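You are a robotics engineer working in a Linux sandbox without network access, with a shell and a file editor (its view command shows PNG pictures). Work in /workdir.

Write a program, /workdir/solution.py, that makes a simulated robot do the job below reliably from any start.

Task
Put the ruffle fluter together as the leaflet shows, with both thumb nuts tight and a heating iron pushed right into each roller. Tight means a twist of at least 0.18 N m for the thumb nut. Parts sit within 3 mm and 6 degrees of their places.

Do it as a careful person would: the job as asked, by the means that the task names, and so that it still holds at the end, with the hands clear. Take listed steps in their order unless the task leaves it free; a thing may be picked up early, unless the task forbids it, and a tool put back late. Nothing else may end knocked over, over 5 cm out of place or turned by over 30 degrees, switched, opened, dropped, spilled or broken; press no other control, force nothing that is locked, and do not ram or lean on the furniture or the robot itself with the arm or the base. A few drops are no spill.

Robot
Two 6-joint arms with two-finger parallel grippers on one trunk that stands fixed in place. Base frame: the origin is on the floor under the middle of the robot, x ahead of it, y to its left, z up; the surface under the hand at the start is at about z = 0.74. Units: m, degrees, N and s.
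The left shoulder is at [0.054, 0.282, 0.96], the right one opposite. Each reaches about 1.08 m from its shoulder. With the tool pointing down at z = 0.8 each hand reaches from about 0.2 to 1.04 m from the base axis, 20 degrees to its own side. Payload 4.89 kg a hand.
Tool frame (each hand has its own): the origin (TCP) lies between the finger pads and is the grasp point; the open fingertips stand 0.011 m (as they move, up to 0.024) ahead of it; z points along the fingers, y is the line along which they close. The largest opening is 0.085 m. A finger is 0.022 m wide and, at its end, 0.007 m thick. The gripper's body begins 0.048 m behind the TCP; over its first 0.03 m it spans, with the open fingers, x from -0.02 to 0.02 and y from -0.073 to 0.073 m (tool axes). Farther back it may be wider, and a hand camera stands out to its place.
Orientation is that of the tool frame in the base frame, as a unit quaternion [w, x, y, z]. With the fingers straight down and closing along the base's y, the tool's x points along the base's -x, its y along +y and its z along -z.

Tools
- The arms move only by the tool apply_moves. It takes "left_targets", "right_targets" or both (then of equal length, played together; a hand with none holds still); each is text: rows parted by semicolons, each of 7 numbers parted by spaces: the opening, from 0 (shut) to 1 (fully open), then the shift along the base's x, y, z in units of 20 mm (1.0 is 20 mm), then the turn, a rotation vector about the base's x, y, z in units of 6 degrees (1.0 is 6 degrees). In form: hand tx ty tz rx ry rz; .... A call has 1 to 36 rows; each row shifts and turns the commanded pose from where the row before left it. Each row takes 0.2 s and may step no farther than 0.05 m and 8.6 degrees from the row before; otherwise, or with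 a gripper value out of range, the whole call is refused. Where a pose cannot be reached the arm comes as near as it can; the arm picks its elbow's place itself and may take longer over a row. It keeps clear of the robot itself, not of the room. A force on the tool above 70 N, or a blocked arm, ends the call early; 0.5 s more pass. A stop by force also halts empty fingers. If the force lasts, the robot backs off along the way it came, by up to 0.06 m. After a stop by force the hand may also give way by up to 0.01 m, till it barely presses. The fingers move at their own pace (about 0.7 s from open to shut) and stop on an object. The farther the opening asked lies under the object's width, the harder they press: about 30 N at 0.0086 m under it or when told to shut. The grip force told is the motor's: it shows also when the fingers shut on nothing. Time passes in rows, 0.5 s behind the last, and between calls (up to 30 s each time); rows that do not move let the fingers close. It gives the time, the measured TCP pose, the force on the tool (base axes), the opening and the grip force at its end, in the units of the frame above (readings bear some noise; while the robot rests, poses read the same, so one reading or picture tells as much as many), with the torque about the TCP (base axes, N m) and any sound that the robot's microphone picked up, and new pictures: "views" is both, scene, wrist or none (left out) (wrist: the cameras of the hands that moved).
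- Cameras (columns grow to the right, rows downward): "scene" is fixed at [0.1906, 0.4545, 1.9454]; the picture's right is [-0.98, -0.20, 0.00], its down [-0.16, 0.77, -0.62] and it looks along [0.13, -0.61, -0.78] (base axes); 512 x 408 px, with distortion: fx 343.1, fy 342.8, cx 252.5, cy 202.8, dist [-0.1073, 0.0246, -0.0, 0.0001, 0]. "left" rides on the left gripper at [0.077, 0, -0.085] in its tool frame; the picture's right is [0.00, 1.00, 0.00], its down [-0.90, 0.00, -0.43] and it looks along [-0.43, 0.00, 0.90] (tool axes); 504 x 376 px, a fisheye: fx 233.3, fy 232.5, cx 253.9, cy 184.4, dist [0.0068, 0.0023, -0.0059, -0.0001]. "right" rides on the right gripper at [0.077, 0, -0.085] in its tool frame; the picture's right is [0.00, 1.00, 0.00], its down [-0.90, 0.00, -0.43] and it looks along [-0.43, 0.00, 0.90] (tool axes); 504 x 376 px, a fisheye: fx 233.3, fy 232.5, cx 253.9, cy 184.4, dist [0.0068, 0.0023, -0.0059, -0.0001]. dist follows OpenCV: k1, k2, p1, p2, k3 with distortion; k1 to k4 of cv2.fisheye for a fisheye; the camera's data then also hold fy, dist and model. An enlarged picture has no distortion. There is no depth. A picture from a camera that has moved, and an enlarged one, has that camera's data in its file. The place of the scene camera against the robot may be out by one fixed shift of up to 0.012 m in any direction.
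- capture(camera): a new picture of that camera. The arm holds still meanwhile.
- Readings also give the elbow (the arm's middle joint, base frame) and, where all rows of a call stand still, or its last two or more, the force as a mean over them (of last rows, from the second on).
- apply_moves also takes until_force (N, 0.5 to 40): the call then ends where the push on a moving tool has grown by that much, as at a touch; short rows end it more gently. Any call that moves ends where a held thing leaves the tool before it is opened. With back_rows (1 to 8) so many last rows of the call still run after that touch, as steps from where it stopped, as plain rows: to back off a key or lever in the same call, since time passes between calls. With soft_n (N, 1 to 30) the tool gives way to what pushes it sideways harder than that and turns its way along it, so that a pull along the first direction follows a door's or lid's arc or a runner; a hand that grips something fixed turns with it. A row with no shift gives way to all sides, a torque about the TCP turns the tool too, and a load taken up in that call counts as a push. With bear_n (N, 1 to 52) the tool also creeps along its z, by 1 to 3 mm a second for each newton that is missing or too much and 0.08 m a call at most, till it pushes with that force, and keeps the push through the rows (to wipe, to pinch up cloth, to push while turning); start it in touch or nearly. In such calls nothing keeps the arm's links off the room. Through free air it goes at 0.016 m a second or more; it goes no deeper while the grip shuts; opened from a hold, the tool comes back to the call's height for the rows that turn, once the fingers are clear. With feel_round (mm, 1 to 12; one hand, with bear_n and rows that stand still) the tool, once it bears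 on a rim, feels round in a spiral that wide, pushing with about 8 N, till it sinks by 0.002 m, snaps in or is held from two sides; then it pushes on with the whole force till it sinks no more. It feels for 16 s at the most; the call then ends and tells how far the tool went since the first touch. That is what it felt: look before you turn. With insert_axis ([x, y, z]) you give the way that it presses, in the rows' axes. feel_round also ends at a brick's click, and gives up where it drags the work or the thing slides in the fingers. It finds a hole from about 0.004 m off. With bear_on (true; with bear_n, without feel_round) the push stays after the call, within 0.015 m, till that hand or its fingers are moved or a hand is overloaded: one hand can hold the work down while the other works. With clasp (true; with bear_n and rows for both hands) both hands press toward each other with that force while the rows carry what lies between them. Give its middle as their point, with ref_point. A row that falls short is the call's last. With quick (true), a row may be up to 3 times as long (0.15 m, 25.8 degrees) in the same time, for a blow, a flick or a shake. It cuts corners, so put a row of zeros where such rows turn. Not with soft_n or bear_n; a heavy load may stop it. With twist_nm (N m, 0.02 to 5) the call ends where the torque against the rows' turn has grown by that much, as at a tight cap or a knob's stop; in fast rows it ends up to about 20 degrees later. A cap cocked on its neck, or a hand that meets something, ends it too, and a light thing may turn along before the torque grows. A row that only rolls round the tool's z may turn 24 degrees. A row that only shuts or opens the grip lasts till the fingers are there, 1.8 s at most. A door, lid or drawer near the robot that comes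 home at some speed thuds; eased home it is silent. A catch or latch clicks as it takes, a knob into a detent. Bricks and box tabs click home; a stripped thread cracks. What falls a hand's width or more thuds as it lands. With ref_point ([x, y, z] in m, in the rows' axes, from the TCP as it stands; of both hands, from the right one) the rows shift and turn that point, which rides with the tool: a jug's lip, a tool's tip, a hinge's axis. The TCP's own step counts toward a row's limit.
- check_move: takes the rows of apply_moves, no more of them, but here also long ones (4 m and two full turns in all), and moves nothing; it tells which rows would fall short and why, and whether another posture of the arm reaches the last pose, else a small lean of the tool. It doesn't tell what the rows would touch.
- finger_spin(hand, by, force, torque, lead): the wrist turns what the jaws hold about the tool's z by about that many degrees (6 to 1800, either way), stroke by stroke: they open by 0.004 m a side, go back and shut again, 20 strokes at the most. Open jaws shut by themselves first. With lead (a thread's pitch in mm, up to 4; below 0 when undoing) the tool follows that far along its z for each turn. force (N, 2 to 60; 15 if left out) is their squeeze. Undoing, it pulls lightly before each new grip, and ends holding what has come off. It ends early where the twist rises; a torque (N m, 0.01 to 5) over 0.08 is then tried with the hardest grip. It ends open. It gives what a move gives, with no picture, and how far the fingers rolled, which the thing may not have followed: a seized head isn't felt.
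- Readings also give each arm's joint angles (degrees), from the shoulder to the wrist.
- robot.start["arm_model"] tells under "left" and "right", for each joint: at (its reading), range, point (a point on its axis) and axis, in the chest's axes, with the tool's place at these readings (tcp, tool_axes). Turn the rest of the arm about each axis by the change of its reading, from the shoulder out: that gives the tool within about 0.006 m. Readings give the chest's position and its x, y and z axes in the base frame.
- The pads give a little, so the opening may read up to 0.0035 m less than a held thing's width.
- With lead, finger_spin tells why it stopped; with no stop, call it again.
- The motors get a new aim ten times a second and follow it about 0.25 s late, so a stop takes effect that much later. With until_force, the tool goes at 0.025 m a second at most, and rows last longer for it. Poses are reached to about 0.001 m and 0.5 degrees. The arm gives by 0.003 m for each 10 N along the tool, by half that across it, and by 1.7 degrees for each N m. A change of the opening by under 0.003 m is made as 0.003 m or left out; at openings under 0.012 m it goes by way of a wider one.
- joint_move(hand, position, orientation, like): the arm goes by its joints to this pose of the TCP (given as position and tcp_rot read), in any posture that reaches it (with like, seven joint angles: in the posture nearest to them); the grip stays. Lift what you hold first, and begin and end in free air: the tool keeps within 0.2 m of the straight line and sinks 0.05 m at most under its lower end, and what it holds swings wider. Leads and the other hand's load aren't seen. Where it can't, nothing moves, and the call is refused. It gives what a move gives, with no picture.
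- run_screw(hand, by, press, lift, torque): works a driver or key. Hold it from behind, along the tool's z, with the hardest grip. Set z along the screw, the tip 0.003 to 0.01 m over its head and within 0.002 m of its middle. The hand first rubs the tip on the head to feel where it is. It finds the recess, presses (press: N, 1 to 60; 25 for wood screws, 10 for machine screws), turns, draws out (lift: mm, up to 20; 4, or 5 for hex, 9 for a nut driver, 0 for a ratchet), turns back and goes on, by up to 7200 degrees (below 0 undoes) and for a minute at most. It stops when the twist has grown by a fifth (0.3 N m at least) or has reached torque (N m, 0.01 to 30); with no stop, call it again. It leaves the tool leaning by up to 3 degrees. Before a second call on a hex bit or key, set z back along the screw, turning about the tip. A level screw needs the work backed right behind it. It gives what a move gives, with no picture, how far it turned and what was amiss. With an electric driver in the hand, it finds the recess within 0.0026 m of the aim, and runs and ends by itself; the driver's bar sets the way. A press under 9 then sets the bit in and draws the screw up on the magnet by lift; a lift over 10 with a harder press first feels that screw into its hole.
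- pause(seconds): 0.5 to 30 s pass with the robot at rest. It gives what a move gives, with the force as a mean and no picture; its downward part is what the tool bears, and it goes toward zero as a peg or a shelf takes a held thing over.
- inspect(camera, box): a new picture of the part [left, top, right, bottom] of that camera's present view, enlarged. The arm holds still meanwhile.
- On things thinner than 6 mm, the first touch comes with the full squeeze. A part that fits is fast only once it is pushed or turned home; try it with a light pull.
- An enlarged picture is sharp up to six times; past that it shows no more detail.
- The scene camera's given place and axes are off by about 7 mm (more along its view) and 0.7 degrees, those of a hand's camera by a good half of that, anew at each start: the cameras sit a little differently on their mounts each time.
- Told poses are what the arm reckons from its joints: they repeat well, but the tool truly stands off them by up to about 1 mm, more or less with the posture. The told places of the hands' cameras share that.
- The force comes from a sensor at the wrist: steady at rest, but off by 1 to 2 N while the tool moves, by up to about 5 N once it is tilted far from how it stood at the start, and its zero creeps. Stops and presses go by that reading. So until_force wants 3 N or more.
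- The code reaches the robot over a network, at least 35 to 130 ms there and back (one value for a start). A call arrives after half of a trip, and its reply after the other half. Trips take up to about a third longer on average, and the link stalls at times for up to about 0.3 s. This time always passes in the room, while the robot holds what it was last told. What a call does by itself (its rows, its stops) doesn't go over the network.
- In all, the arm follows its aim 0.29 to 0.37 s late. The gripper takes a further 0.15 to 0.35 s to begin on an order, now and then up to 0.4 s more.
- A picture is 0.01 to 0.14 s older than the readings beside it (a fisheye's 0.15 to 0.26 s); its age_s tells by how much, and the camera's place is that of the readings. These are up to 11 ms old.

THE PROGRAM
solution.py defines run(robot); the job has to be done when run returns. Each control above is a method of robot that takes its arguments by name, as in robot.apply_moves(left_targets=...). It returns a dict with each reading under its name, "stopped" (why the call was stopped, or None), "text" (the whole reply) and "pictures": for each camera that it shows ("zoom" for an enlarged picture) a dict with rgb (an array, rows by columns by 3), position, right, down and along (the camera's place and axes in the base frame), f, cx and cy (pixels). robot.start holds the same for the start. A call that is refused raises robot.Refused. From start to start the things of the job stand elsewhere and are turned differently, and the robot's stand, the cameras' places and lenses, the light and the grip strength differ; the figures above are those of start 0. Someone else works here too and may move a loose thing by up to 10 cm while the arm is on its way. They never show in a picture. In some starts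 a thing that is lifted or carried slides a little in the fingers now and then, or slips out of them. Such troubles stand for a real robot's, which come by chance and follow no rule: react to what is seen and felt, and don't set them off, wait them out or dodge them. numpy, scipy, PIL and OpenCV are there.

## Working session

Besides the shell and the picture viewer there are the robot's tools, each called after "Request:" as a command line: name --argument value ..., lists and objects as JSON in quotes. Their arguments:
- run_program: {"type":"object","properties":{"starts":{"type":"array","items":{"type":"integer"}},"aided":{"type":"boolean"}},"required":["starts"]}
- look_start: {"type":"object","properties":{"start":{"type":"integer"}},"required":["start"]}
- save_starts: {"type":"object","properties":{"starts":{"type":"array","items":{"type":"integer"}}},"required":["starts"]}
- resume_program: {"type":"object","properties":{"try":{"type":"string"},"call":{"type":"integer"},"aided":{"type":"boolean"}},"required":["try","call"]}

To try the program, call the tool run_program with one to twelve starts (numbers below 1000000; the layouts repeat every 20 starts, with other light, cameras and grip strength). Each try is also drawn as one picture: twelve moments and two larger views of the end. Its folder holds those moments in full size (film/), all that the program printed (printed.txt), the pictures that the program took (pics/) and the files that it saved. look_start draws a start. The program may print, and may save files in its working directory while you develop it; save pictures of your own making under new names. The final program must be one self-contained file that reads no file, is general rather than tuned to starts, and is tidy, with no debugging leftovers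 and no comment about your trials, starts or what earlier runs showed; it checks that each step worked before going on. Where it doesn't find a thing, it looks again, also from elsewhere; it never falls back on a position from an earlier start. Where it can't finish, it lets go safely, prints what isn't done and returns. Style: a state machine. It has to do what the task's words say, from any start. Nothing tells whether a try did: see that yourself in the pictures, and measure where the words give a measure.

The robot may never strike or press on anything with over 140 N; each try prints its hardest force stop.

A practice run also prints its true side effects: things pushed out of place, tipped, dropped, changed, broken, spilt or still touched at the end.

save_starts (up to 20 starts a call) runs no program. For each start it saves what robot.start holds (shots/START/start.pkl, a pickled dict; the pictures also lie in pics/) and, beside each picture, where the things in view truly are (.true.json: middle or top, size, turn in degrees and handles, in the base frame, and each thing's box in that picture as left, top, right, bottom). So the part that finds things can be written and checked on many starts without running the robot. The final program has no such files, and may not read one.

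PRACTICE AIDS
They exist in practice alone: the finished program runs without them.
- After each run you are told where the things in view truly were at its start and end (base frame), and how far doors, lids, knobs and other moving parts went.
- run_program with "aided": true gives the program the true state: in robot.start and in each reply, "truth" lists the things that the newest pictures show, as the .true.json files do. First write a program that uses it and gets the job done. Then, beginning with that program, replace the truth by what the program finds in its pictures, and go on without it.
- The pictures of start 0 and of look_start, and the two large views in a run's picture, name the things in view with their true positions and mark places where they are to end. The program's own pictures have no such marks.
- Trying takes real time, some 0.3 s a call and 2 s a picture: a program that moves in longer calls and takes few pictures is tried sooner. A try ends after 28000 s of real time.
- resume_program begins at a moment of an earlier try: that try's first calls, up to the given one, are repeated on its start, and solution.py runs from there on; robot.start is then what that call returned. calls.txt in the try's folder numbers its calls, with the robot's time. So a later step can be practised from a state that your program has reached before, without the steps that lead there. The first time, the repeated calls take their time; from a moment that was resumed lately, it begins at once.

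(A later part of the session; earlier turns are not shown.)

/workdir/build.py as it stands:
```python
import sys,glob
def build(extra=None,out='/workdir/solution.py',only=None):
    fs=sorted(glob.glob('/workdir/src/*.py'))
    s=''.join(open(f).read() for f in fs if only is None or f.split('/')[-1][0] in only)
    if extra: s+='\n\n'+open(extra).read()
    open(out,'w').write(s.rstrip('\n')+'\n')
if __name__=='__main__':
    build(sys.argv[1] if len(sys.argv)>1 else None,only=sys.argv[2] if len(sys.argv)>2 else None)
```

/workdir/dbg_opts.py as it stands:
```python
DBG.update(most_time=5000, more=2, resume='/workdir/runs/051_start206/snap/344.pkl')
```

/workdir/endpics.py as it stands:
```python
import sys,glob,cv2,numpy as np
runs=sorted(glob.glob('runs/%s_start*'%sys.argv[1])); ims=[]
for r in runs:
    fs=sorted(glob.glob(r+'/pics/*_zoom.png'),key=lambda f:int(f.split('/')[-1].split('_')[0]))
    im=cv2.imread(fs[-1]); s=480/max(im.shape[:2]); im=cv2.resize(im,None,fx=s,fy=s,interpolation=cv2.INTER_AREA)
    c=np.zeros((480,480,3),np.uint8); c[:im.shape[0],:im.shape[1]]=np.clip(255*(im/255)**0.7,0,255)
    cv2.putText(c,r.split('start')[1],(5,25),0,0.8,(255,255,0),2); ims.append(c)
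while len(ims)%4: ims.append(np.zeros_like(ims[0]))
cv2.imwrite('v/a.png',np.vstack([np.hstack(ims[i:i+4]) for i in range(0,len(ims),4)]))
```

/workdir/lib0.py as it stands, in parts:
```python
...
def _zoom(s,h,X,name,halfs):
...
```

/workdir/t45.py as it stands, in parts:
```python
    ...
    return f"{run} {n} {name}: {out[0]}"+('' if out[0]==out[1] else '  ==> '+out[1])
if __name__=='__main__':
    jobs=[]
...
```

Request:
resume_program --try "051_start206" --call 344 --aided true

```text
start 206: the program ran to its end; ended at 796 s after 50 calls; force stops 0; side effects: none; picture: runs/052_start206/film.png
truly, at the start (base frame, m): half bearing middle [0.783, 0.03, 0.748], turned 76.0 degrees; half bearing middle [0.551, 0.004, 0.748], turned -57.0 degrees; double bearing middle [0.693, 0.332, 0.755], turned 21.0 degrees; rubber buffer middle [0.822, -0.055, 0.747], turned -125.0 degrees; half bearing middle [0.599, 0.231, 0.748], turned 30.0 degrees; half bearing middle [0.529, 0.052, 0.748], turned -64.0 degrees; double bearing middle [0.504, 0.29, 0.755], turned 88.0 degrees; rubber buffer middle [0.8, 0.077, 0.747], turned -63.0 degrees; crank roller middle [0.479, -0.216, 0.755], turned -112.0 degrees; plain roller middle [0.768, -0.301, 0.784], turned -109.0 degrees; heating iron middle [0.823, -0.304, 0.774], turned -109.0 degrees; heating iron middle [0.866, -0.318, 0.774], turned -109.0 degrees; fluter yoke middle [0.868, 0.268, 0.753], turned 36.0 degrees; feed block middle [0.679, 0.107, 0.767], turned -77.0 degrees; thumb nut middle [0.833, 0.022, 0.748], turned 86.0 degrees; thumb nut middle [0.826, -0.161, 0.748], turned 7.0 degrees
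truly, at the end (base frame, m): half bearing middle [0.7, -0.012, 0.782], turned 90.0 degrees; half bearing middle [0.7, -0.128, 0.782], turned 90.0 degrees; double bearing middle [0.7, -0.012, 0.805], turned 90.0 degrees; rubber buffer middle [0.822, -0.055, 0.747], turned -125.0 degrees; half bearing middle [0.599, 0.231, 0.748], turned 30.0 degrees; half bearing middle [0.7, -0.012, 0.828], turned -90.0 degrees; double bearing middle [0.7, -0.128, 0.805], turned 90.0 degrees; rubber buffer middle [0.8, 0.077, 0.747], turned -63.0 degrees; crank roller middle [0.701, -0.09, 0.779], turned -90.0 degrees; plain roller middle [0.7, -0.07, 0.82], turned 90.0 degrees; heating iron middle [0.823, -0.304, 0.774], turned -109.0 degrees; heating iron middle [0.866, -0.318, 0.774], turned -109.0 degrees; fluter yoke middle [0.868, 0.268, 0.753], turned 36.0 degrees; feed block middle [0.679, 0.107, 0.767], turned -77.0 degrees; thumb nut middle [0.833, 0.022, 0.748], turned 86.0 degrees; thumb nut middle [0.826, -0.161, 0.748], turned 7.0 degrees
Not done: right upper half bearing, left rubber buffer, right rubber buffer, yoke, left thumb nut, right thumb nut, feed block, lower heating iron, upper heating iron
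calls 50 views 8 clock 796.1 real 120 cpu 14 MB 134
```

```bash
cd /workdir; cut -c1-170 runs/052_start206/log.txt | head -50
```

```text
CHOOSE call 0 view 0 t 0 plain roller
   plan right plain roller [0.699, -0.069, 0.822] -> plain roller tilts 1 0 grip [-0.0, -3.7, 14.0] [-1.0, 0.0, -0.0] open 41.0 standoff 0.0 cost 0.0 goalcost 0.0 cpu 0.1
PICK call 0 view 0 t 0 
   fit 0 frame share 0.82 merit 455 vs start [-0.2, -0.3, 0.0] [0.0, 0.0, 0.0]
   fit 0 plain roller share 0.71 merit 82 vs start [1.1, -0.2, 11.1] [0.6, -6.9, 0.1]
   crank tilt 5 1
CHOOSE call 3 view 1 t 714.9 plain roller
   plan right plain roller [0.699, -0.069, 0.829] -> plain roller tilts 7 0 grip [-0.0, -3.7, 14.0] [-1.0, 0.0, -0.0] open 41.0 standoff 0.0 cost 0.1 goalcost 0.0 cpu 0.1
PICK call 3 view 1 t 714.9 
   fit 1 frame share 0.85 merit 490 vs start [-0.2, -0.2, 0.0] [0.0, 0.0, 0.0]
   fit 1 plain roller share 0.72 merit 85 vs start [0.7, -0.6, 7.8] [-0.7, -4.5, -0.2]
   opening 28.8 grasp vs nominal (tool axes) [0.5, -0.0, -0.2] [0.2, 0.4, -0.1]
INSERT call 13 view 2 t 729.6 
   stop 14 right [0.6995, -0.0686, 0.8389] stopped in row 3 (right hand): the force on the tool changed by as much as was asked; the commanded pose now lies on the row's 
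   at [-0.0, 0.3, 5.5] [-0.3, -3.2, 0.1] force [-1.2, -0.3, 0.9]
   stop 15 right [0.6999, -0.0668, 0.8308] stopped in row 2 (right hand): it sank and bears again, or is held from two sides; the commanded pose is now the measured one 
   at [-1.6, 0.7, -2.6] [-0.1, -4.1, -0.2] force [0.5, -0.6, 1.2]
CENTRE call 15 view 2 t 736.0 
   stop 16 right [0.6998, -0.0691, 0.8305] stopped in row 10 (right hand): the force on the tool changed by as much as was asked; the commanded pose now lies on the row's
   stop 17 right [0.7, -0.0662, 0.8308] stopped in row 9 (right hand): the force on the tool changed by as much as was asked; the commanded pose now lies on the row's lin
   trim miss [-0.4, 0.15, 0.2] y -67.4
LET_GO call 21 view 2 t 745.4 
CHECK call 23 view 2 t 749.1 
   fit 2 frame share 0.79 merit 467 vs start [-0.1, 0.3, 0.0] [0.0, 0.0, 0.0]
   fit 2 plain roller share 0.68 merit 61 vs start [0.2, 0.2, 2.9] [0.5, -0.4, -0.4]
   crank tilt 5 2
CHOOSE call 26 view 3 t 753.3 plain roller
   crank tilt 6 2
CHOOSE call 26 view 3 t 753.3 left upper half bearing
   plan right half bearing [0.528, 0.052, 0.748] -> left upper half bearing tilts 0 0 grip [0.0, 0.0, -14.1] [0.0, 1.0, 0.0] open 30.8 standoff 12.0 cost 7.0 goalcost 0.0
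PICK call 26 view 3 t 753.3 
   fit 3 half bearing share 0.99 merit 146 vs start [0.5, 0.4, 0.0] [-0.0, -0.0, -0.5]
   fit 3 half bearing share 0.84 merit 120 vs start [0.5, 0.4, 0.0] [-0.0, 0.0, -0.5]
   fit 3 half bearing share 0.85 merit 122 vs start [0.4, 0.5, 0.0] [-0.0, -0.0, -0.2]
   opening 18.7 grasp vs nominal (tool axes) [0.2, 0.0, -0.2] [-0.0, 0.2, -0.2]
CARRY call 33 view 4 t 771.5 
   fit 4 half bearing share 0.9 merit 117 vs start [-0.0, 1.9, -0.0] [-0.4, -0.0, 0.4]
   fit 4 half bearing share 0.9 merit 115 vs start [-0.1, -0.0, -0.0] [-0.2, 0.6, -0.1]
   opening 18.7 grasp vs nominal (tool axes) [0.3, 0.3, -0.2] [-0.3, 0.8, 0.3]
LINE_UP call 36 view 5 t 775.7 
   fit 5 half bearing share 0.93 merit 125 vs start [-0.0, 1.1, 0.0] [-0.2, -0.0, -0.0]
   fit 5 half bearing share 0.88 merit 112 vs start [-0.0, 0.0, 0.1] [-0.3, 0.1, 0.1]
   fit 6 frame share 0.89 merit 80 vs start [-0.1, -0.0, 0.0] [0.0, 0.0, 0.0]
   opening 18.7 grasp vs nominal (tool axes) [0.3, -0.1, -0.3] [-0.1, 0.9, 0.2]
INSERT call 43 view 7 t 781.5 
   at [0.1, -0.1, 11.8] [-0.0, 0.0, 0.2] force [0.6, -0.1, -0.1]
   at [0.1, -0.1, 11.8] [-0.0, 0.0, 0.2] force [0.6, -0.1, -0.1]
LET_GO call 44 view 7 t 784.1 
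CHECK call 46 view 7 t 786.9 
   fit 7 frame share 0.88 merit 169 vs start [0.0, 0.3, 0.0] [0.0, 0.0, 0.0]
```

```bash
cd /workdir; python3 build.py; awk 'length>120' solution.py | wc -l; python3 -m pyflakes solution.py 2>&1 | head; python3 -c "
import importlib.util,time
s=importlib.util.spec_from_file_location('s','solution.py');m=importlib.util.module_from_spec(s);s.loader.exec_module(m);print('ok',m.run)"; grep -n "open(\|pickle\|truth\|DBG\|imread\|np.load" solution.py; head -30 solution.py; cp solution.py /tmp/final_053.py; rm -rf /tmp/src_053; cp -r src /tmp/src_053; md5sum solution.py; df -h /workdir | tail -1
```

```text
0
python3.13: No module named pyflakes
ok <function run at 0x7f8707cac2c0>
"""Puts the ruffle fluter together in the order of its leaflet.

The hand cameras find each part by fitting a model of its edges to enlarged pictures. For each step
a planner picks a hand and a grip; the part is measured in the fingers, lined up, felt home and
checked by eye. A part that has been moved or has slipped is sought and taken anew. `Job` is the
state machine that runs all this.
"""
import contextlib
import enum
import functools
import itertools
from dataclasses import dataclass, field, replace

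import cv2
import numpy as np
from scipy.ndimage import distance_transform_edt
from scipy.spatial import ConvexHull
from scipy.spatial.transform import Rotation

MM = 1e-3
X, Y, Z = np.eye(3)


class Trouble(Exception):
    """A step did not go as meant; the job takes stock and tries again."""


class OutOfReach(Trouble):
    """An arm could not get to a pose."""

cd84ed7aed0497e43fea08023710ff9d  solution.py
/dev/vda        252G   14G   68G  17% /
```

Request:
run_program --starts '[316,317,318,319,320,326,329,333]'

```text
start 316: the program ran to its end; ended at 2161 s after 1035 calls; force stops 0; side effects: none; picture: runs/053_start316/film.png
truly, at the start (base frame, m): half bearing middle [0.681, 0.319, 0.748], turned -9.0 degrees; half bearing middle [0.798, 0.172, 0.748], turned -124.0 degrees; double bearing middle [0.678, 0.265, 0.755], turned 101.0 degrees; rubber buffer middle [0.832, 0.016, 0.747], turned -160.0 degrees; half bearing middle [0.808, 0.09, 0.748], turned 63.0 degrees; half bearing middle [0.67, 0.156, 0.748], turned -86.0 degrees; double bearing middle [0.726, 0.107, 0.755], turned 88.0 degrees; rubber buffer middle [0.788, 0.239, 0.747], turned 99.0 degrees; crank roller middle [0.602, -0.154, 0.755], turned 163.0 degrees; plain roller middle [0.835, -0.277, 0.784], turned -101.0 degrees; heating iron middle [0.89, -0.273, 0.774], turned -101.0 degrees; heating iron middle [0.934, -0.282, 0.774], turned -101.0 degrees; fluter yoke middle [0.871, 0.289, 0.753], turned 75.0 degrees; feed block middle [0.937, 0.07, 0.767], turned 70.0 degrees; thumb nut middle [0.894, -0.132, 0.748], turned -117.0 degrees; thumb nut middle [0.942, -0.037, 0.748], turned -127.0 degrees
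truly, at the end (base frame, m): half bearing middle [0.75, 0.038, 0.782], turned -90.0 degrees; half bearing middle [0.75, 0.038, 0.828], turned -90.0 degrees; double bearing middle [0.75, 0.038, 0.805], turned 90.0 degrees; rubber buffer middle [0.75, -0.078, 0.842], turned -90.0 degrees; half bearing middle [0.75, -0.078, 0.782], turned -90.0 degrees; half bearing middle [0.75, -0.078, 0.828], turned -90.0 degrees; double bearing middle [0.75, -0.078, 0.805], turned 90.0 degrees; rubber buffer middle [0.75, 0.038, 0.842], turned 90.0 degrees; crank roller middle [0.75, -0.041, 0.779], turned -90.0 degrees; plain roller middle [0.75, -0.021, 0.819], turned -90.0 degrees; heating iron middle [0.75, 0.014, 0.789], turned -90.0 degrees; heating iron middle [0.75, 0.014, 0.819], turned -90.0 degrees; fluter yoke middle [0.751, -0.019, 0.863], turned -90.0 degrees; feed block middle [0.704, -0.021, 0.779], turned -90.0 degrees; thumb nut middle [0.769, 0.038, 0.864], turned -155.0 degrees; thumb nut middle [0.769, -0.078, 0.864], turned -34.0 degrees
CARRY: the left hand was stopped: stopped in row 11 (left hand): the held thing left the tool; the commanded pose is now the measured one
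The fluter is put together.

start 317: the program ran to its end; ended at 2660 s after 1390 calls; force stops 0; side effects: none; picture: runs/053_start317/film.png
truly, at the start (base frame, m): half bearing middle [0.649, 0.347, 0.748], turned -16.0 degrees; half bearing middle [0.635, 0.133, 0.748], turned -90.0 degrees; double bearing middle [0.53, 0.065, 0.755], turned 73.0 degrees; rubber buffer middle [0.418, 0.287, 0.747], turned -133.0 degrees; half bearing middle [0.761, 0.068, 0.748], turned -161.0 degrees; half bearing middle [0.653, 0.187, 0.748], turned -67.0 degrees; double bearing middle [0.603, 0.322, 0.755], turned -159.0 degrees; rubber buffer middle [0.651, 0.407, 0.747], turned -62.0 degrees; crank roller middle [0.624, -0.086, 0.761], turned 68.0 degrees; plain roller middle [0.792, -0.207, 0.784], turned -107.0 degrees; heating iron middle [0.847, -0.208, 0.774], turned -107.0 degrees; heating iron middle [0.89, -0.222, 0.774], turned -107.0 degrees; fluter yoke middle [0.77, 0.23, 0.753], turned 115.0 degrees; feed block middle [0.88, 0.195, 0.767], turned -100.0 degrees; thumb nut middle [0.847, -0.067, 0.748], turned 66.0 degrees; thumb nut middle [0.767, -0.06, 0.748], turned 5.0 degrees
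truly, at the end (base frame, m): half bearing middle [0.7, 0.088, 0.782], turned -90.0 degrees; half bearing middle [0.7, -0.028, 0.828], turned 90.0 degrees; double bearing middle [0.7, 0.088, 0.805], turned -90.0 degrees; rubber buffer middle [0.7, -0.027, 0.842], turned -90.0 degrees; half bearing middle [0.7, -0.028, 0.782], turned 90.0 degrees; half bearing middle [0.7, 0.088, 0.828], turned -90.0 degrees; double bearing middle [0.7, -0.028, 0.805], turned -90.0 degrees; rubber buffer middle [0.7, 0.088, 0.842], turned -90.0 degrees; crank roller middle [0.699, 0.01, 0.779], turned -90.0 degrees; plain roller middle [0.7, 0.029, 0.819], turned 90.0 degrees; heating iron middle [0.7, 0.065, 0.789], turned -90.0 degrees; heating iron middle [0.7, 0.064, 0.819], turned -90.0 degrees; fluter yoke middle [0.701, 0.031, 0.863], turned 90.0 degrees; feed block middle [0.655, 0.03, 0.779], turned 90.0 degrees; thumb nut middle [0.719, 0.088, 0.864], turned 135.0 degrees; thumb nut middle [0.719, -0.028, 0.864], turned 156.0 degrees
CARRY: the left hand was stopped: stopped in row 5 (left hand): the held thing left the tool; the commanded pose is now the measured one
INSERT: the half bearing does not go in
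PICK: the double bearing is not where it was seen
CARRY: the left hand was stopped: stopped in row 6 (left hand): the held thing left the tool; the commanded pose is now the measured one
CARRY: the right hand was stopped: stopped in row 14 (right hand): the held thing left the tool; the commanded pose is now the measured one
The fluter is put together.

start 318: the program ran to its end; ended at 1979 s after 1091 calls; force stops 0; side effects: none; picture: runs/053_start318/film.png
truly, at the start (base frame, m): half bearing middle [0.688, 0.145, 0.748], turned 106.0 degrees; half bearing middle [0.437, 0.299, 0.748], turned -92.0 degrees; double bearing middle [0.693, 0.22, 0.755], turned -115.0 degrees; rubber buffer middle [0.77, 0.475, 0.747], turned 50.0 degrees; half bearing middle [0.641, 0.251, 0.748], turned -59.0 degrees; half bearing middle [0.411, 0.122, 0.748], turned -114.0 degrees; double bearing middle [0.707, 0.098, 0.755], turned -124.0 degrees; rubber buffer middle [0.566, 0.368, 0.747], turned -6.0 degrees; crank roller middle [0.455, -0.107, 0.755], turned 125.0 degrees; plain roller middle [0.69, -0.167, 0.784], turned -86.0 degrees; heating iron middle [0.742, -0.149, 0.774], turned -86.0 degrees; heating iron middle [0.787, -0.146, 0.774], turned -86.0 degrees; fluter yoke middle [0.715, 0.355, 0.753], turned -128.0 degrees; feed block middle [0.761, 0.22, 0.767], turned -94.0 degrees; thumb nut middle [0.772, 0.048, 0.748], turned 145.0 degrees; thumb nut middle [0.668, -0.001, 0.748], turned 49.0 degrees
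truly, at the end (base frame, m): half bearing middle [0.6, 0.022, 0.782], turned -90.0 degrees; half bearing middle [0.6, 0.138, 0.828], turned -90.0 degrees; double bearing middle [0.6, 0.138, 0.805], turned -90.0 degrees; rubber buffer middle [0.6, 0.138, 0.842], turned 90.0 degrees; half bearing middle [0.6, 0.138, 0.782], turned -90.0 degrees; half bearing middle [0.6, 0.022, 0.828], turned 90.0 degrees; double bearing middle [0.6, 0.022, 0.805], turned 90.0 degrees; rubber buffer middle [0.6, 0.022, 0.842], turned -90.0 degrees; crank roller middle [0.6, 0.059, 0.779], turned -90.0 degrees; plain roller middle [0.6, 0.079, 0.819], turned -90.0 degrees; heating iron middle [0.6, 0.114, 0.789], turned -90.0 degrees; heating iron middle [0.6, 0.114, 0.819], turned -90.0 degrees; fluter yoke middle [0.601, 0.081, 0.863], turned 90.0 degrees; feed block middle [0.555, 0.08, 0.779], turned -90.0 degrees; thumb nut middle [0.619, 0.138, 0.864], turned 163.0 degrees; thumb nut middle [0.619, 0.022, 0.864], turned 176.0 degrees
The fluter is put together.

start 319: the program ran to its end; ended at 1710 s after 888 calls; force stops 0; side effects: none; picture: runs/053_start319/film.png
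truly, at the start (base frame, m): half bearing middle [0.703, 0.032, 0.748], turned -23.0 degrees; half bearing middle [0.509, 0.108, 0.748], turned -88.0 degrees; double bearing middle [0.427, 0.264, 0.755], turned 1.0 degrees; rubber buffer middle [0.557, 0.127, 0.747], turned 96.0 degrees; half bearing middle [0.543, -0.047, 0.748], turned -101.0 degrees; half bearing middle [0.462, -0.001, 0.748], turned -55.0 degrees; double bearing middle [0.728, -0.067, 0.755], turned 20.0 degrees; rubber buffer middle [0.599, 0.28, 0.747], turned -125.0 degrees; crank roller middle [0.56, -0.269, 0.755], turned -45.0 degrees; plain roller middle [0.742, -0.3, 0.784], turned -92.0 degrees; heating iron middle [0.795, -0.287, 0.774], turned -92.0 degrees; heating iron middle [0.84, -0.289, 0.774], turned -92.0 degrees; fluter yoke middle [0.724, 0.193, 0.753], turned -121.0 degrees; feed block middle [0.85, 0.217, 0.767], turned -145.0 degrees; thumb nut middle [0.832, 0.071, 0.748], turned 24.0 degrees; thumb nut middle [0.838, -0.036, 0.748], turned 38.0 degrees
truly, at the end (base frame, m): half bearing middle [0.65, -0.012, 0.782], turned 90.0 degrees; half bearing middle [0.65, -0.012, 0.828], turned 90.0 degrees; double bearing middle [0.65, -0.012, 0.805], turned 90.0 degrees; rubber buffer middle [0.65, -0.128, 0.842], turned 90.0 degrees; half bearing middle [0.65, -0.127, 0.782], turned -90.0 degrees; half bearing middle [0.65, -0.128, 0.828], turned 90.0 degrees; double bearing middle [0.65, -0.128, 0.805], turned 90.0 degrees; rubber buffer middle [0.65, -0.012, 0.842], turned 90.0 degrees; crank roller middle [0.65, -0.09, 0.779], turned -90.0 degrees; plain roller middle [0.65, -0.071, 0.819], turned 90.0 degrees; heating iron middle [0.65, -0.035, 0.789], turned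 -90.0 degrees; heating iron middle [0.65, -0.036, 0.819], turned -90.0 degrees; fluter yoke middle [0.651, -0.069, 0.863], turned 90.0 degrees; feed block middle [0.606, -0.069, 0.779], turned -90.0 degrees; thumb nut middle [0.669, -0.128, 0.864], turned 121.0 degrees; thumb nut middle [0.669, -0.012, 0.864], turned -104.0 degrees
PICK: the double bearing is not where it was seen
The fluter is put together.

start 320: the program ran to its end; ended at 2011 s after 1146 calls; force stops 0; side effects: none; picture: runs/053_start320/film.png
truly, at the start (base frame, m): half bearing middle [0.43, 0.173, 0.748], turned 23.0 degrees; half bearing middle [0.412, 0.108, 0.748], turned -59.0 degrees; double bearing middle [0.665, 0.274, 0.755], turned -117.0 degrees; rubber buffer middle [0.517, -0.163, 0.747], turned -135.0 degrees; half bearing middle [0.796, 0.023, 0.748], turned 28.0 degrees; half bearing middle [0.491, 0.123, 0.748], turned -82.0 degrees; double bearing middle [0.58, 0.199, 0.755], turned 52.0 degrees; rubber buffer middle [0.571, 0.104, 0.747], turned 99.0 degrees; crank roller middle [0.463, -0.266, 0.755], turned 154.0 degrees; plain roller middle [0.686, -0.318, 0.784], turned -95.0 degrees; heating iron middle [0.74, -0.307, 0.774], turned -95.0 degrees; heating iron middle [0.785, -0.311, 0.774], turned -95.0 degrees; fluter yoke middle [0.67, 0.085, 0.753], turned -122.0 degrees; feed block middle [0.469, 0.003, 0.767], turned 94.0 degrees; thumb nut middle [0.732, -0.039, 0.748], turned -93.0 degrees; thumb nut middle [0.591, -0.176, 0.748], turned 46.0 degrees
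truly, at the end (base frame, m): half bearing middle [0.6, -0.012, 0.782], turned -90.0 degrees; half bearing middle [0.6, -0.012, 0.828], turned 90.0 degrees; double bearing middle [0.6, -0.128, 0.805], turned -90.0 degrees; rubber buffer middle [0.6, -0.128, 0.842], turned 90.0 degrees; half bearing middle [0.6, -0.128, 0.782], turned 90.0 degrees; half bearing middle [0.6, -0.128, 0.828], turned -90.0 degrees; double bearing middle [0.6, -0.012, 0.805], turned -90.0 degrees; rubber buffer middle [0.6, -0.012, 0.842], turned 90.0 degrees; crank roller middle [0.599, -0.091, 0.779], turned -90.0 degrees; plain roller middle [0.6, -0.071, 0.819], turned 90.0 degrees; heating iron middle [0.6, -0.036, 0.819], turned -90.0 degrees; heating iron middle [0.6, -0.036, 0.789], turned -90.0 degrees; fluter yoke middle [0.601, -0.069, 0.863], turned 90.0 degrees; feed block middle [0.555, -0.07, 0.779], turned 90.0 degrees; thumb nut middle [0.619, -0.012, 0.864], turned -83.0 degrees; thumb nut middle [0.619, -0.128, 0.864], turned 153.0 degrees
The fluter is put together.

start 326: the program ran to its end; ended at 1935 s after 889 calls; force stops 0; side effects: none; picture: runs/053_start326/film.png
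truly, at the start (base frame, m): half bearing middle [0.783, 0.03, 0.748], turned 76.0 degrees; half bearing middle [0.551, 0.004, 0.748], turned -57.0 degrees; double bearing middle [0.693, 0.332, 0.755], turned 21.0 degrees; rubber buffer middle [0.822, -0.055, 0.747], turned -125.0 degrees; half bearing middle [0.599, 0.231, 0.748], turned 30.0 degrees; half bearing middle [0.529, 0.052, 0.748], turned -64.0 degrees; double bearing middle [0.504, 0.29, 0.755], turned 88.0 degrees; rubber buffer middle [0.8, 0.077, 0.747], turned -63.0 degrees; crank roller middle [0.479, -0.216, 0.755], turned -112.0 degrees; plain roller middle [0.768, -0.301, 0.784], turned -109.0 degrees; heating iron middle [0.823, -0.304, 0.774], turned -109.0 degrees; heating iron middle [0.866, -0.318, 0.774], turned -109.0 degrees; fluter yoke middle [0.868, 0.268, 0.753], turned 36.0 degrees; feed block middle [0.679, 0.107, 0.767], turned -77.0 degrees; thumb nut middle [0.833, 0.022, 0.748], turned 86.0 degrees; thumb nut middle [0.826, -0.161, 0.748], turned 7.0 degrees
truly, at the end (base frame, m): half bearing middle [0.7, -0.012, 0.782], turned -90.0 degrees; half bearing middle [0.7, -0.128, 0.782], turned 90.0 degrees; double bearing middle [0.7, -0.012, 0.805], turned 90.0 degrees; rubber buffer middle [0.7, -0.012, 0.842], turned 90.0 degrees; half bearing middle [0.7, -0.128, 0.828], turned 90.0 degrees; half bearing middle [0.7, -0.012, 0.828], turned -90.0 degrees; double bearing middle [0.7, -0.128, 0.805], turned 90.0 degrees; rubber buffer middle [0.7, -0.128, 0.842], turned 90.0 degrees; crank roller middle [0.7, -0.09, 0.779], turned -90.0 degrees; plain roller middle [0.7, -0.071, 0.819], turned 90.0 degrees; heating iron middle [0.7, -0.036, 0.789], turned -90.0 degrees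; heating iron middle [0.7, -0.036, 0.819], turned -90.0 degrees; fluter yoke middle [0.701, -0.069, 0.863], turned -90.0 degrees; feed block middle [0.655, -0.071, 0.779], turned 90.0 degrees; thumb nut middle [0.719, -0.128, 0.864], turned -115.0 degrees; thumb nut middle [0.719, -0.012, 0.864], turned 28.0 degrees
INSERT: the half bearing does not go in
PICK: the double bearing is not where it was seen
The fluter is put together.

start 329: the program ran to its end; ended at 1795 s after 860 calls; force stops 0; side effects: none; picture: runs/053_start329/film.png
truly, at the start (base frame, m): half bearing middle [0.602, 0.05, 0.748], turned -64.0 degrees; half bearing middle [0.541, 0.173, 0.748], turned -73.0 degrees; double bearing middle [0.792, 0.086, 0.755], turned 50.0 degrees; rubber buffer middle [0.484, 0.399, 0.747], turned -90.0 degrees; half bearing middle [0.838, 0.355, 0.748], turned 44.0 degrees; half bearing middle [0.673, 0.154, 0.748], turned -120.0 degrees; double bearing middle [0.794, 0.406, 0.755], turned -45.0 degrees; rubber buffer middle [0.504, 0.045, 0.747], turned -5.0 degrees; crank roller middle [0.512, -0.132, 0.755], turned 169.0 degrees; plain roller middle [0.763, -0.206, 0.784], turned -68.0 degrees; heating iron middle [0.806, -0.172, 0.774], turned -68.0 degrees; heating iron middle [0.847, -0.155, 0.774], turned -68.0 degrees; fluter yoke middle [0.804, 0.219, 0.753], turned 164.0 degrees; feed block middle [0.576, -0.023, 0.767], turned -76.0 degrees; thumb nut middle [0.866, 0.108, 0.748], turned -59.0 degrees; thumb nut middle [0.826, 0.005, 0.748], turned -149.0 degrees
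truly, at the end (base frame, m): half bearing middle [0.7, 0.088, 0.782], turned -90.0 degrees; half bearing middle [0.7, -0.028, 0.782], turned 90.0 degrees; double bearing middle [0.7, -0.028, 0.805], turned 90.0 degrees; rubber buffer middle [0.7, -0.028, 0.842], turned -90.0 degrees; half bearing middle [0.7, -0.028, 0.828], turned -90.0 degrees; half bearing middle [0.7, 0.088, 0.828], turned -89.0 degrees; double bearing middle [0.7, 0.088, 0.805], turned -90.0 degrees; rubber buffer middle [0.7, 0.088, 0.842], turned 90.0 degrees; crank roller middle [0.699, 0.01, 0.779], turned -90.0 degrees; plain roller middle [0.7, 0.029, 0.819], turned -90.0 degrees; heating iron middle [0.7, 0.064, 0.819], turned -90.0 degrees; heating iron middle [0.7, 0.064, 0.789], turned -90.0 degrees; fluter yoke middle [0.701, 0.031, 0.863], turned -90.0 degrees; feed block middle [0.655, 0.03, 0.779], turned -90.0 degrees; thumb nut middle [0.719, 0.088, 0.864], turned -41.0 degrees; thumb nut middle [0.719, -0.028, 0.864], turned -152.0 degrees
CARRY: the left hand was stopped: stopped in row 4 (left hand): the held thing left the tool; the commanded pose is now the measured one
CARRY: the left hand was stopped: stopped in row 7 (left hand): the held thing left the tool; the commanded pose is now the measured one
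The fluter is put together.

start 333: the program ran to its end; ended at 1752 s after 788 calls; force stops 0; side effects: none; picture: runs/053_start333/film.png
truly, at the start (base frame, m): half bearing middle [0.61, 0.285, 0.748], turned 72.0 degrees; half bearing middle [0.593, 0.027, 0.748], turned -66.0 degrees; double bearing middle [0.832, 0.124, 0.755], turned -46.0 degrees; rubber buffer middle [0.682, 0.217, 0.747], turned -134.0 degrees; half bearing middle [0.746, 0.256, 0.748], turned -124.0 degrees; half bearing middle [0.677, 0.054, 0.748], turned -118.0 degrees; double bearing middle [0.497, 0.064, 0.755], turned 135.0 degrees; rubber buffer middle [0.931, 0.29, 0.747], turned -26.0 degrees; crank roller middle [0.538, -0.174, 0.755], turned -29.0 degrees; plain roller middle [0.837, -0.281, 0.784], turned -95.0 degrees; heating iron middle [0.891, -0.271, 0.774], turned -95.0 degrees; heating iron middle [0.935, -0.275, 0.774], turned -95.0 degrees; fluter yoke middle [0.755, 0.14, 0.753], turned -80.0 degrees; feed block middle [0.88, -0.022, 0.767], turned 172.0 degrees; thumb nut middle [0.831, -0.137, 0.748], turned 145.0 degrees; thumb nut middle [0.902, -0.1, 0.748], turned -2.0 degrees
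truly, at the end (base frame, m): half bearing middle [0.75, -0.012, 0.782], turned 90.0 degrees; half bearing middle [0.75, -0.128, 0.828], turned -90.0 degrees; double bearing middle [0.75, -0.012, 0.805], turned -90.0 degrees; rubber buffer middle [0.75, -0.012, 0.842], turned -90.0 degrees; half bearing middle [0.75, -0.128, 0.782], turned -90.0 degrees; half bearing middle [0.75, -0.012, 0.828], turned -90.0 degrees; double bearing middle [0.75, -0.128, 0.805], turned 90.0 degrees; rubber buffer middle [0.75, -0.128, 0.842], turned -90.0 degrees; crank roller middle [0.75, -0.091, 0.779], turned -90.0 degrees; plain roller middle [0.75, -0.071, 0.819], turned 90.0 degrees; heating iron middle [0.75, -0.036, 0.789], turned -90.0 degrees; heating iron middle [0.75, -0.036, 0.819], turned -90.0 degrees; fluter yoke middle [0.751, -0.069, 0.863], turned 90.0 degrees; feed block middle [0.705, -0.069, 0.779], turned 91.0 degrees; thumb nut middle [0.769, -0.012, 0.864], turned -18.0 degrees; thumb nut middle [0.769, -0.128, 0.864], turned -17.0 degrees
CARRY: the left hand was stopped: stopped in row 5 (left hand): the held thing left the tool; the commanded pose is now the measured one
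PICK: the left hand was stopped: stopped in row 4 (left hand): the held thing left the tool; the commanded pose is now the measured one
The fluter is put together.
```

```bash
cd /workdir; python3 endpics.py 053; cp v/a.png v/end53.png; ls runs/053_start326; head -c 600 runs/053_start326/calls.txt; echo; for s in 317 326; do echo == $s; grep -n "until_force" runs/053_start$s/calls.txt | head -30 | cut -c1-60 | tr '\n' '|' | cut -c1-1500; echo; done
```

```text
calls.txt
film
film.png
pics
printed.txt
solution.py
1 3.2 s apply_moves
2 5.2 s apply_moves
3 6.4 s pause
4 6.5 s inspect
5 9.1 s apply_moves
6 10.3 s pause
7 10.4 s inspect
8 12.6 s apply_moves
9 13.8 s pause
10 13.9 s inspect
11 16.3 s apply_moves
12 17.5 s pause
13 17.6 s inspect
14 19.8 s apply_moves
15 21.0 s pause
16 21.1 s inspect
17 23.7 s apply_moves
18 24.9 s pause
19 24.9 s inspect
20 29.0 s apply_moves
21 31.2 s apply_moves
22 32.4 s pause
23 32.5 s inspect
24 35.1 s apply_moves
25 36.3 s pause
26 36.4 s inspect
27 38.5 s apply_moves
28 39.7 s pause
29 39.8 s inspect
30 42.2 s apply_moves
31 43.4 s pause
32 43.5 s inspect
33 45.7 s 
== 317

== 326
```

View /workdir/v/end53.png

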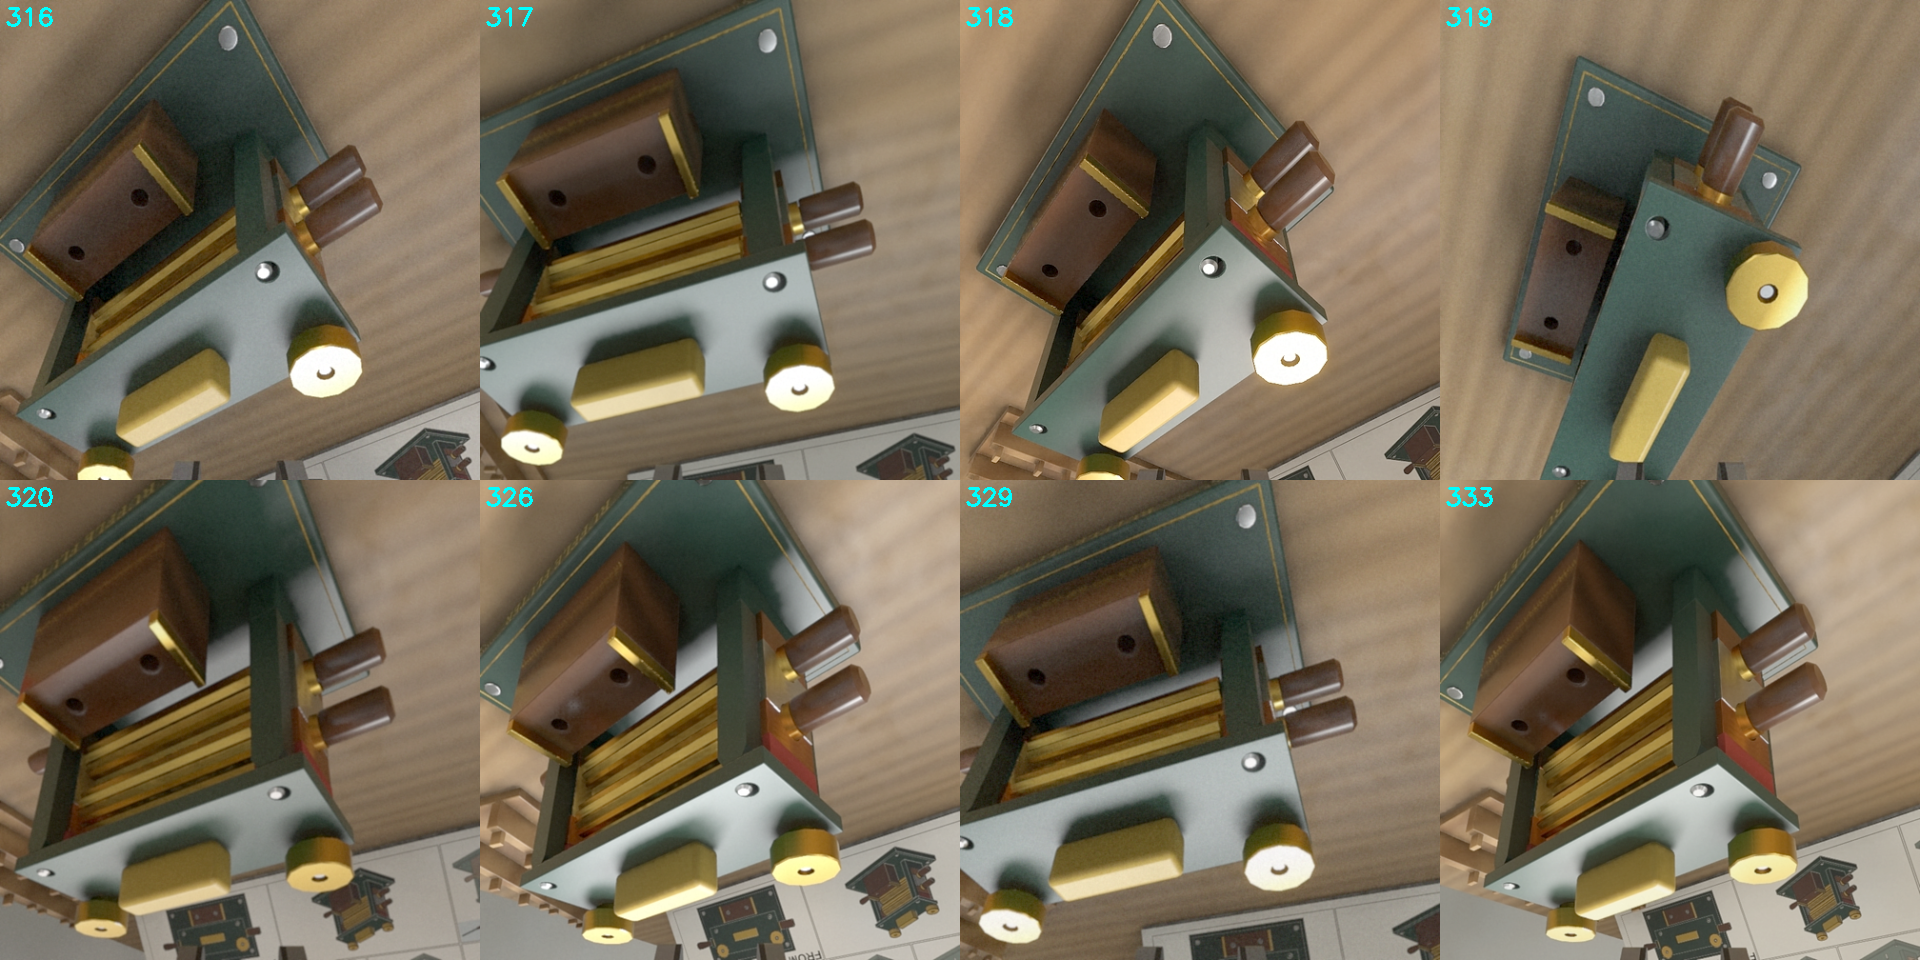

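```bash
cd /workdir; cat > zm.py <<'E'
import sys,glob,cv2,numpy as np
def zm(run,a,b,size=240):
    fs=sorted(glob.glob(f'runs/{run}/pics/*_zoom.png'),key=lambda f:int(f.split('/')[-1].split('_')[0]))[a:b]; ims=[]
    for k,f in enumerate(fs):
        im=cv2.imread(f); s=size/max(im.shape[:2]); im=cv2.resize(im,None,fx=s,fy=s,interpolation=cv2.INTER_AREA)
        c=np.zeros((size,size,3),np.uint8); c[:im.shape[0],:im.shape[1]]=np.clip(255*(im/255)**0.7,0,255)
        cv2.putText(c,f"{a+k}:"+f.split('/')[-1].split('_')[0],(3,14),0,0.5,(255,255,0),1); ims.append(c)
    return ims
if __name__=='__main__':
    cols=int(sys.argv[1]); size=int(sys.argv[2]); ims=[]
    for spec in sys.argv[3:]:
        r,a,b=spec.split(':'); ims+=zm(r,int(a),int(b),size)
        while len(ims)%cols: ims.append(np.zeros_like(ims[0]))
    cv2.imwrite('v/a.png',np.vstack([np.hstack(ims[i:i+cols]) for i in range(0,len(ims),cols)]))
E
python3 zm.py 10 180 053_start326:34:64 053_start317:36:86
```

```text
(no output)
```

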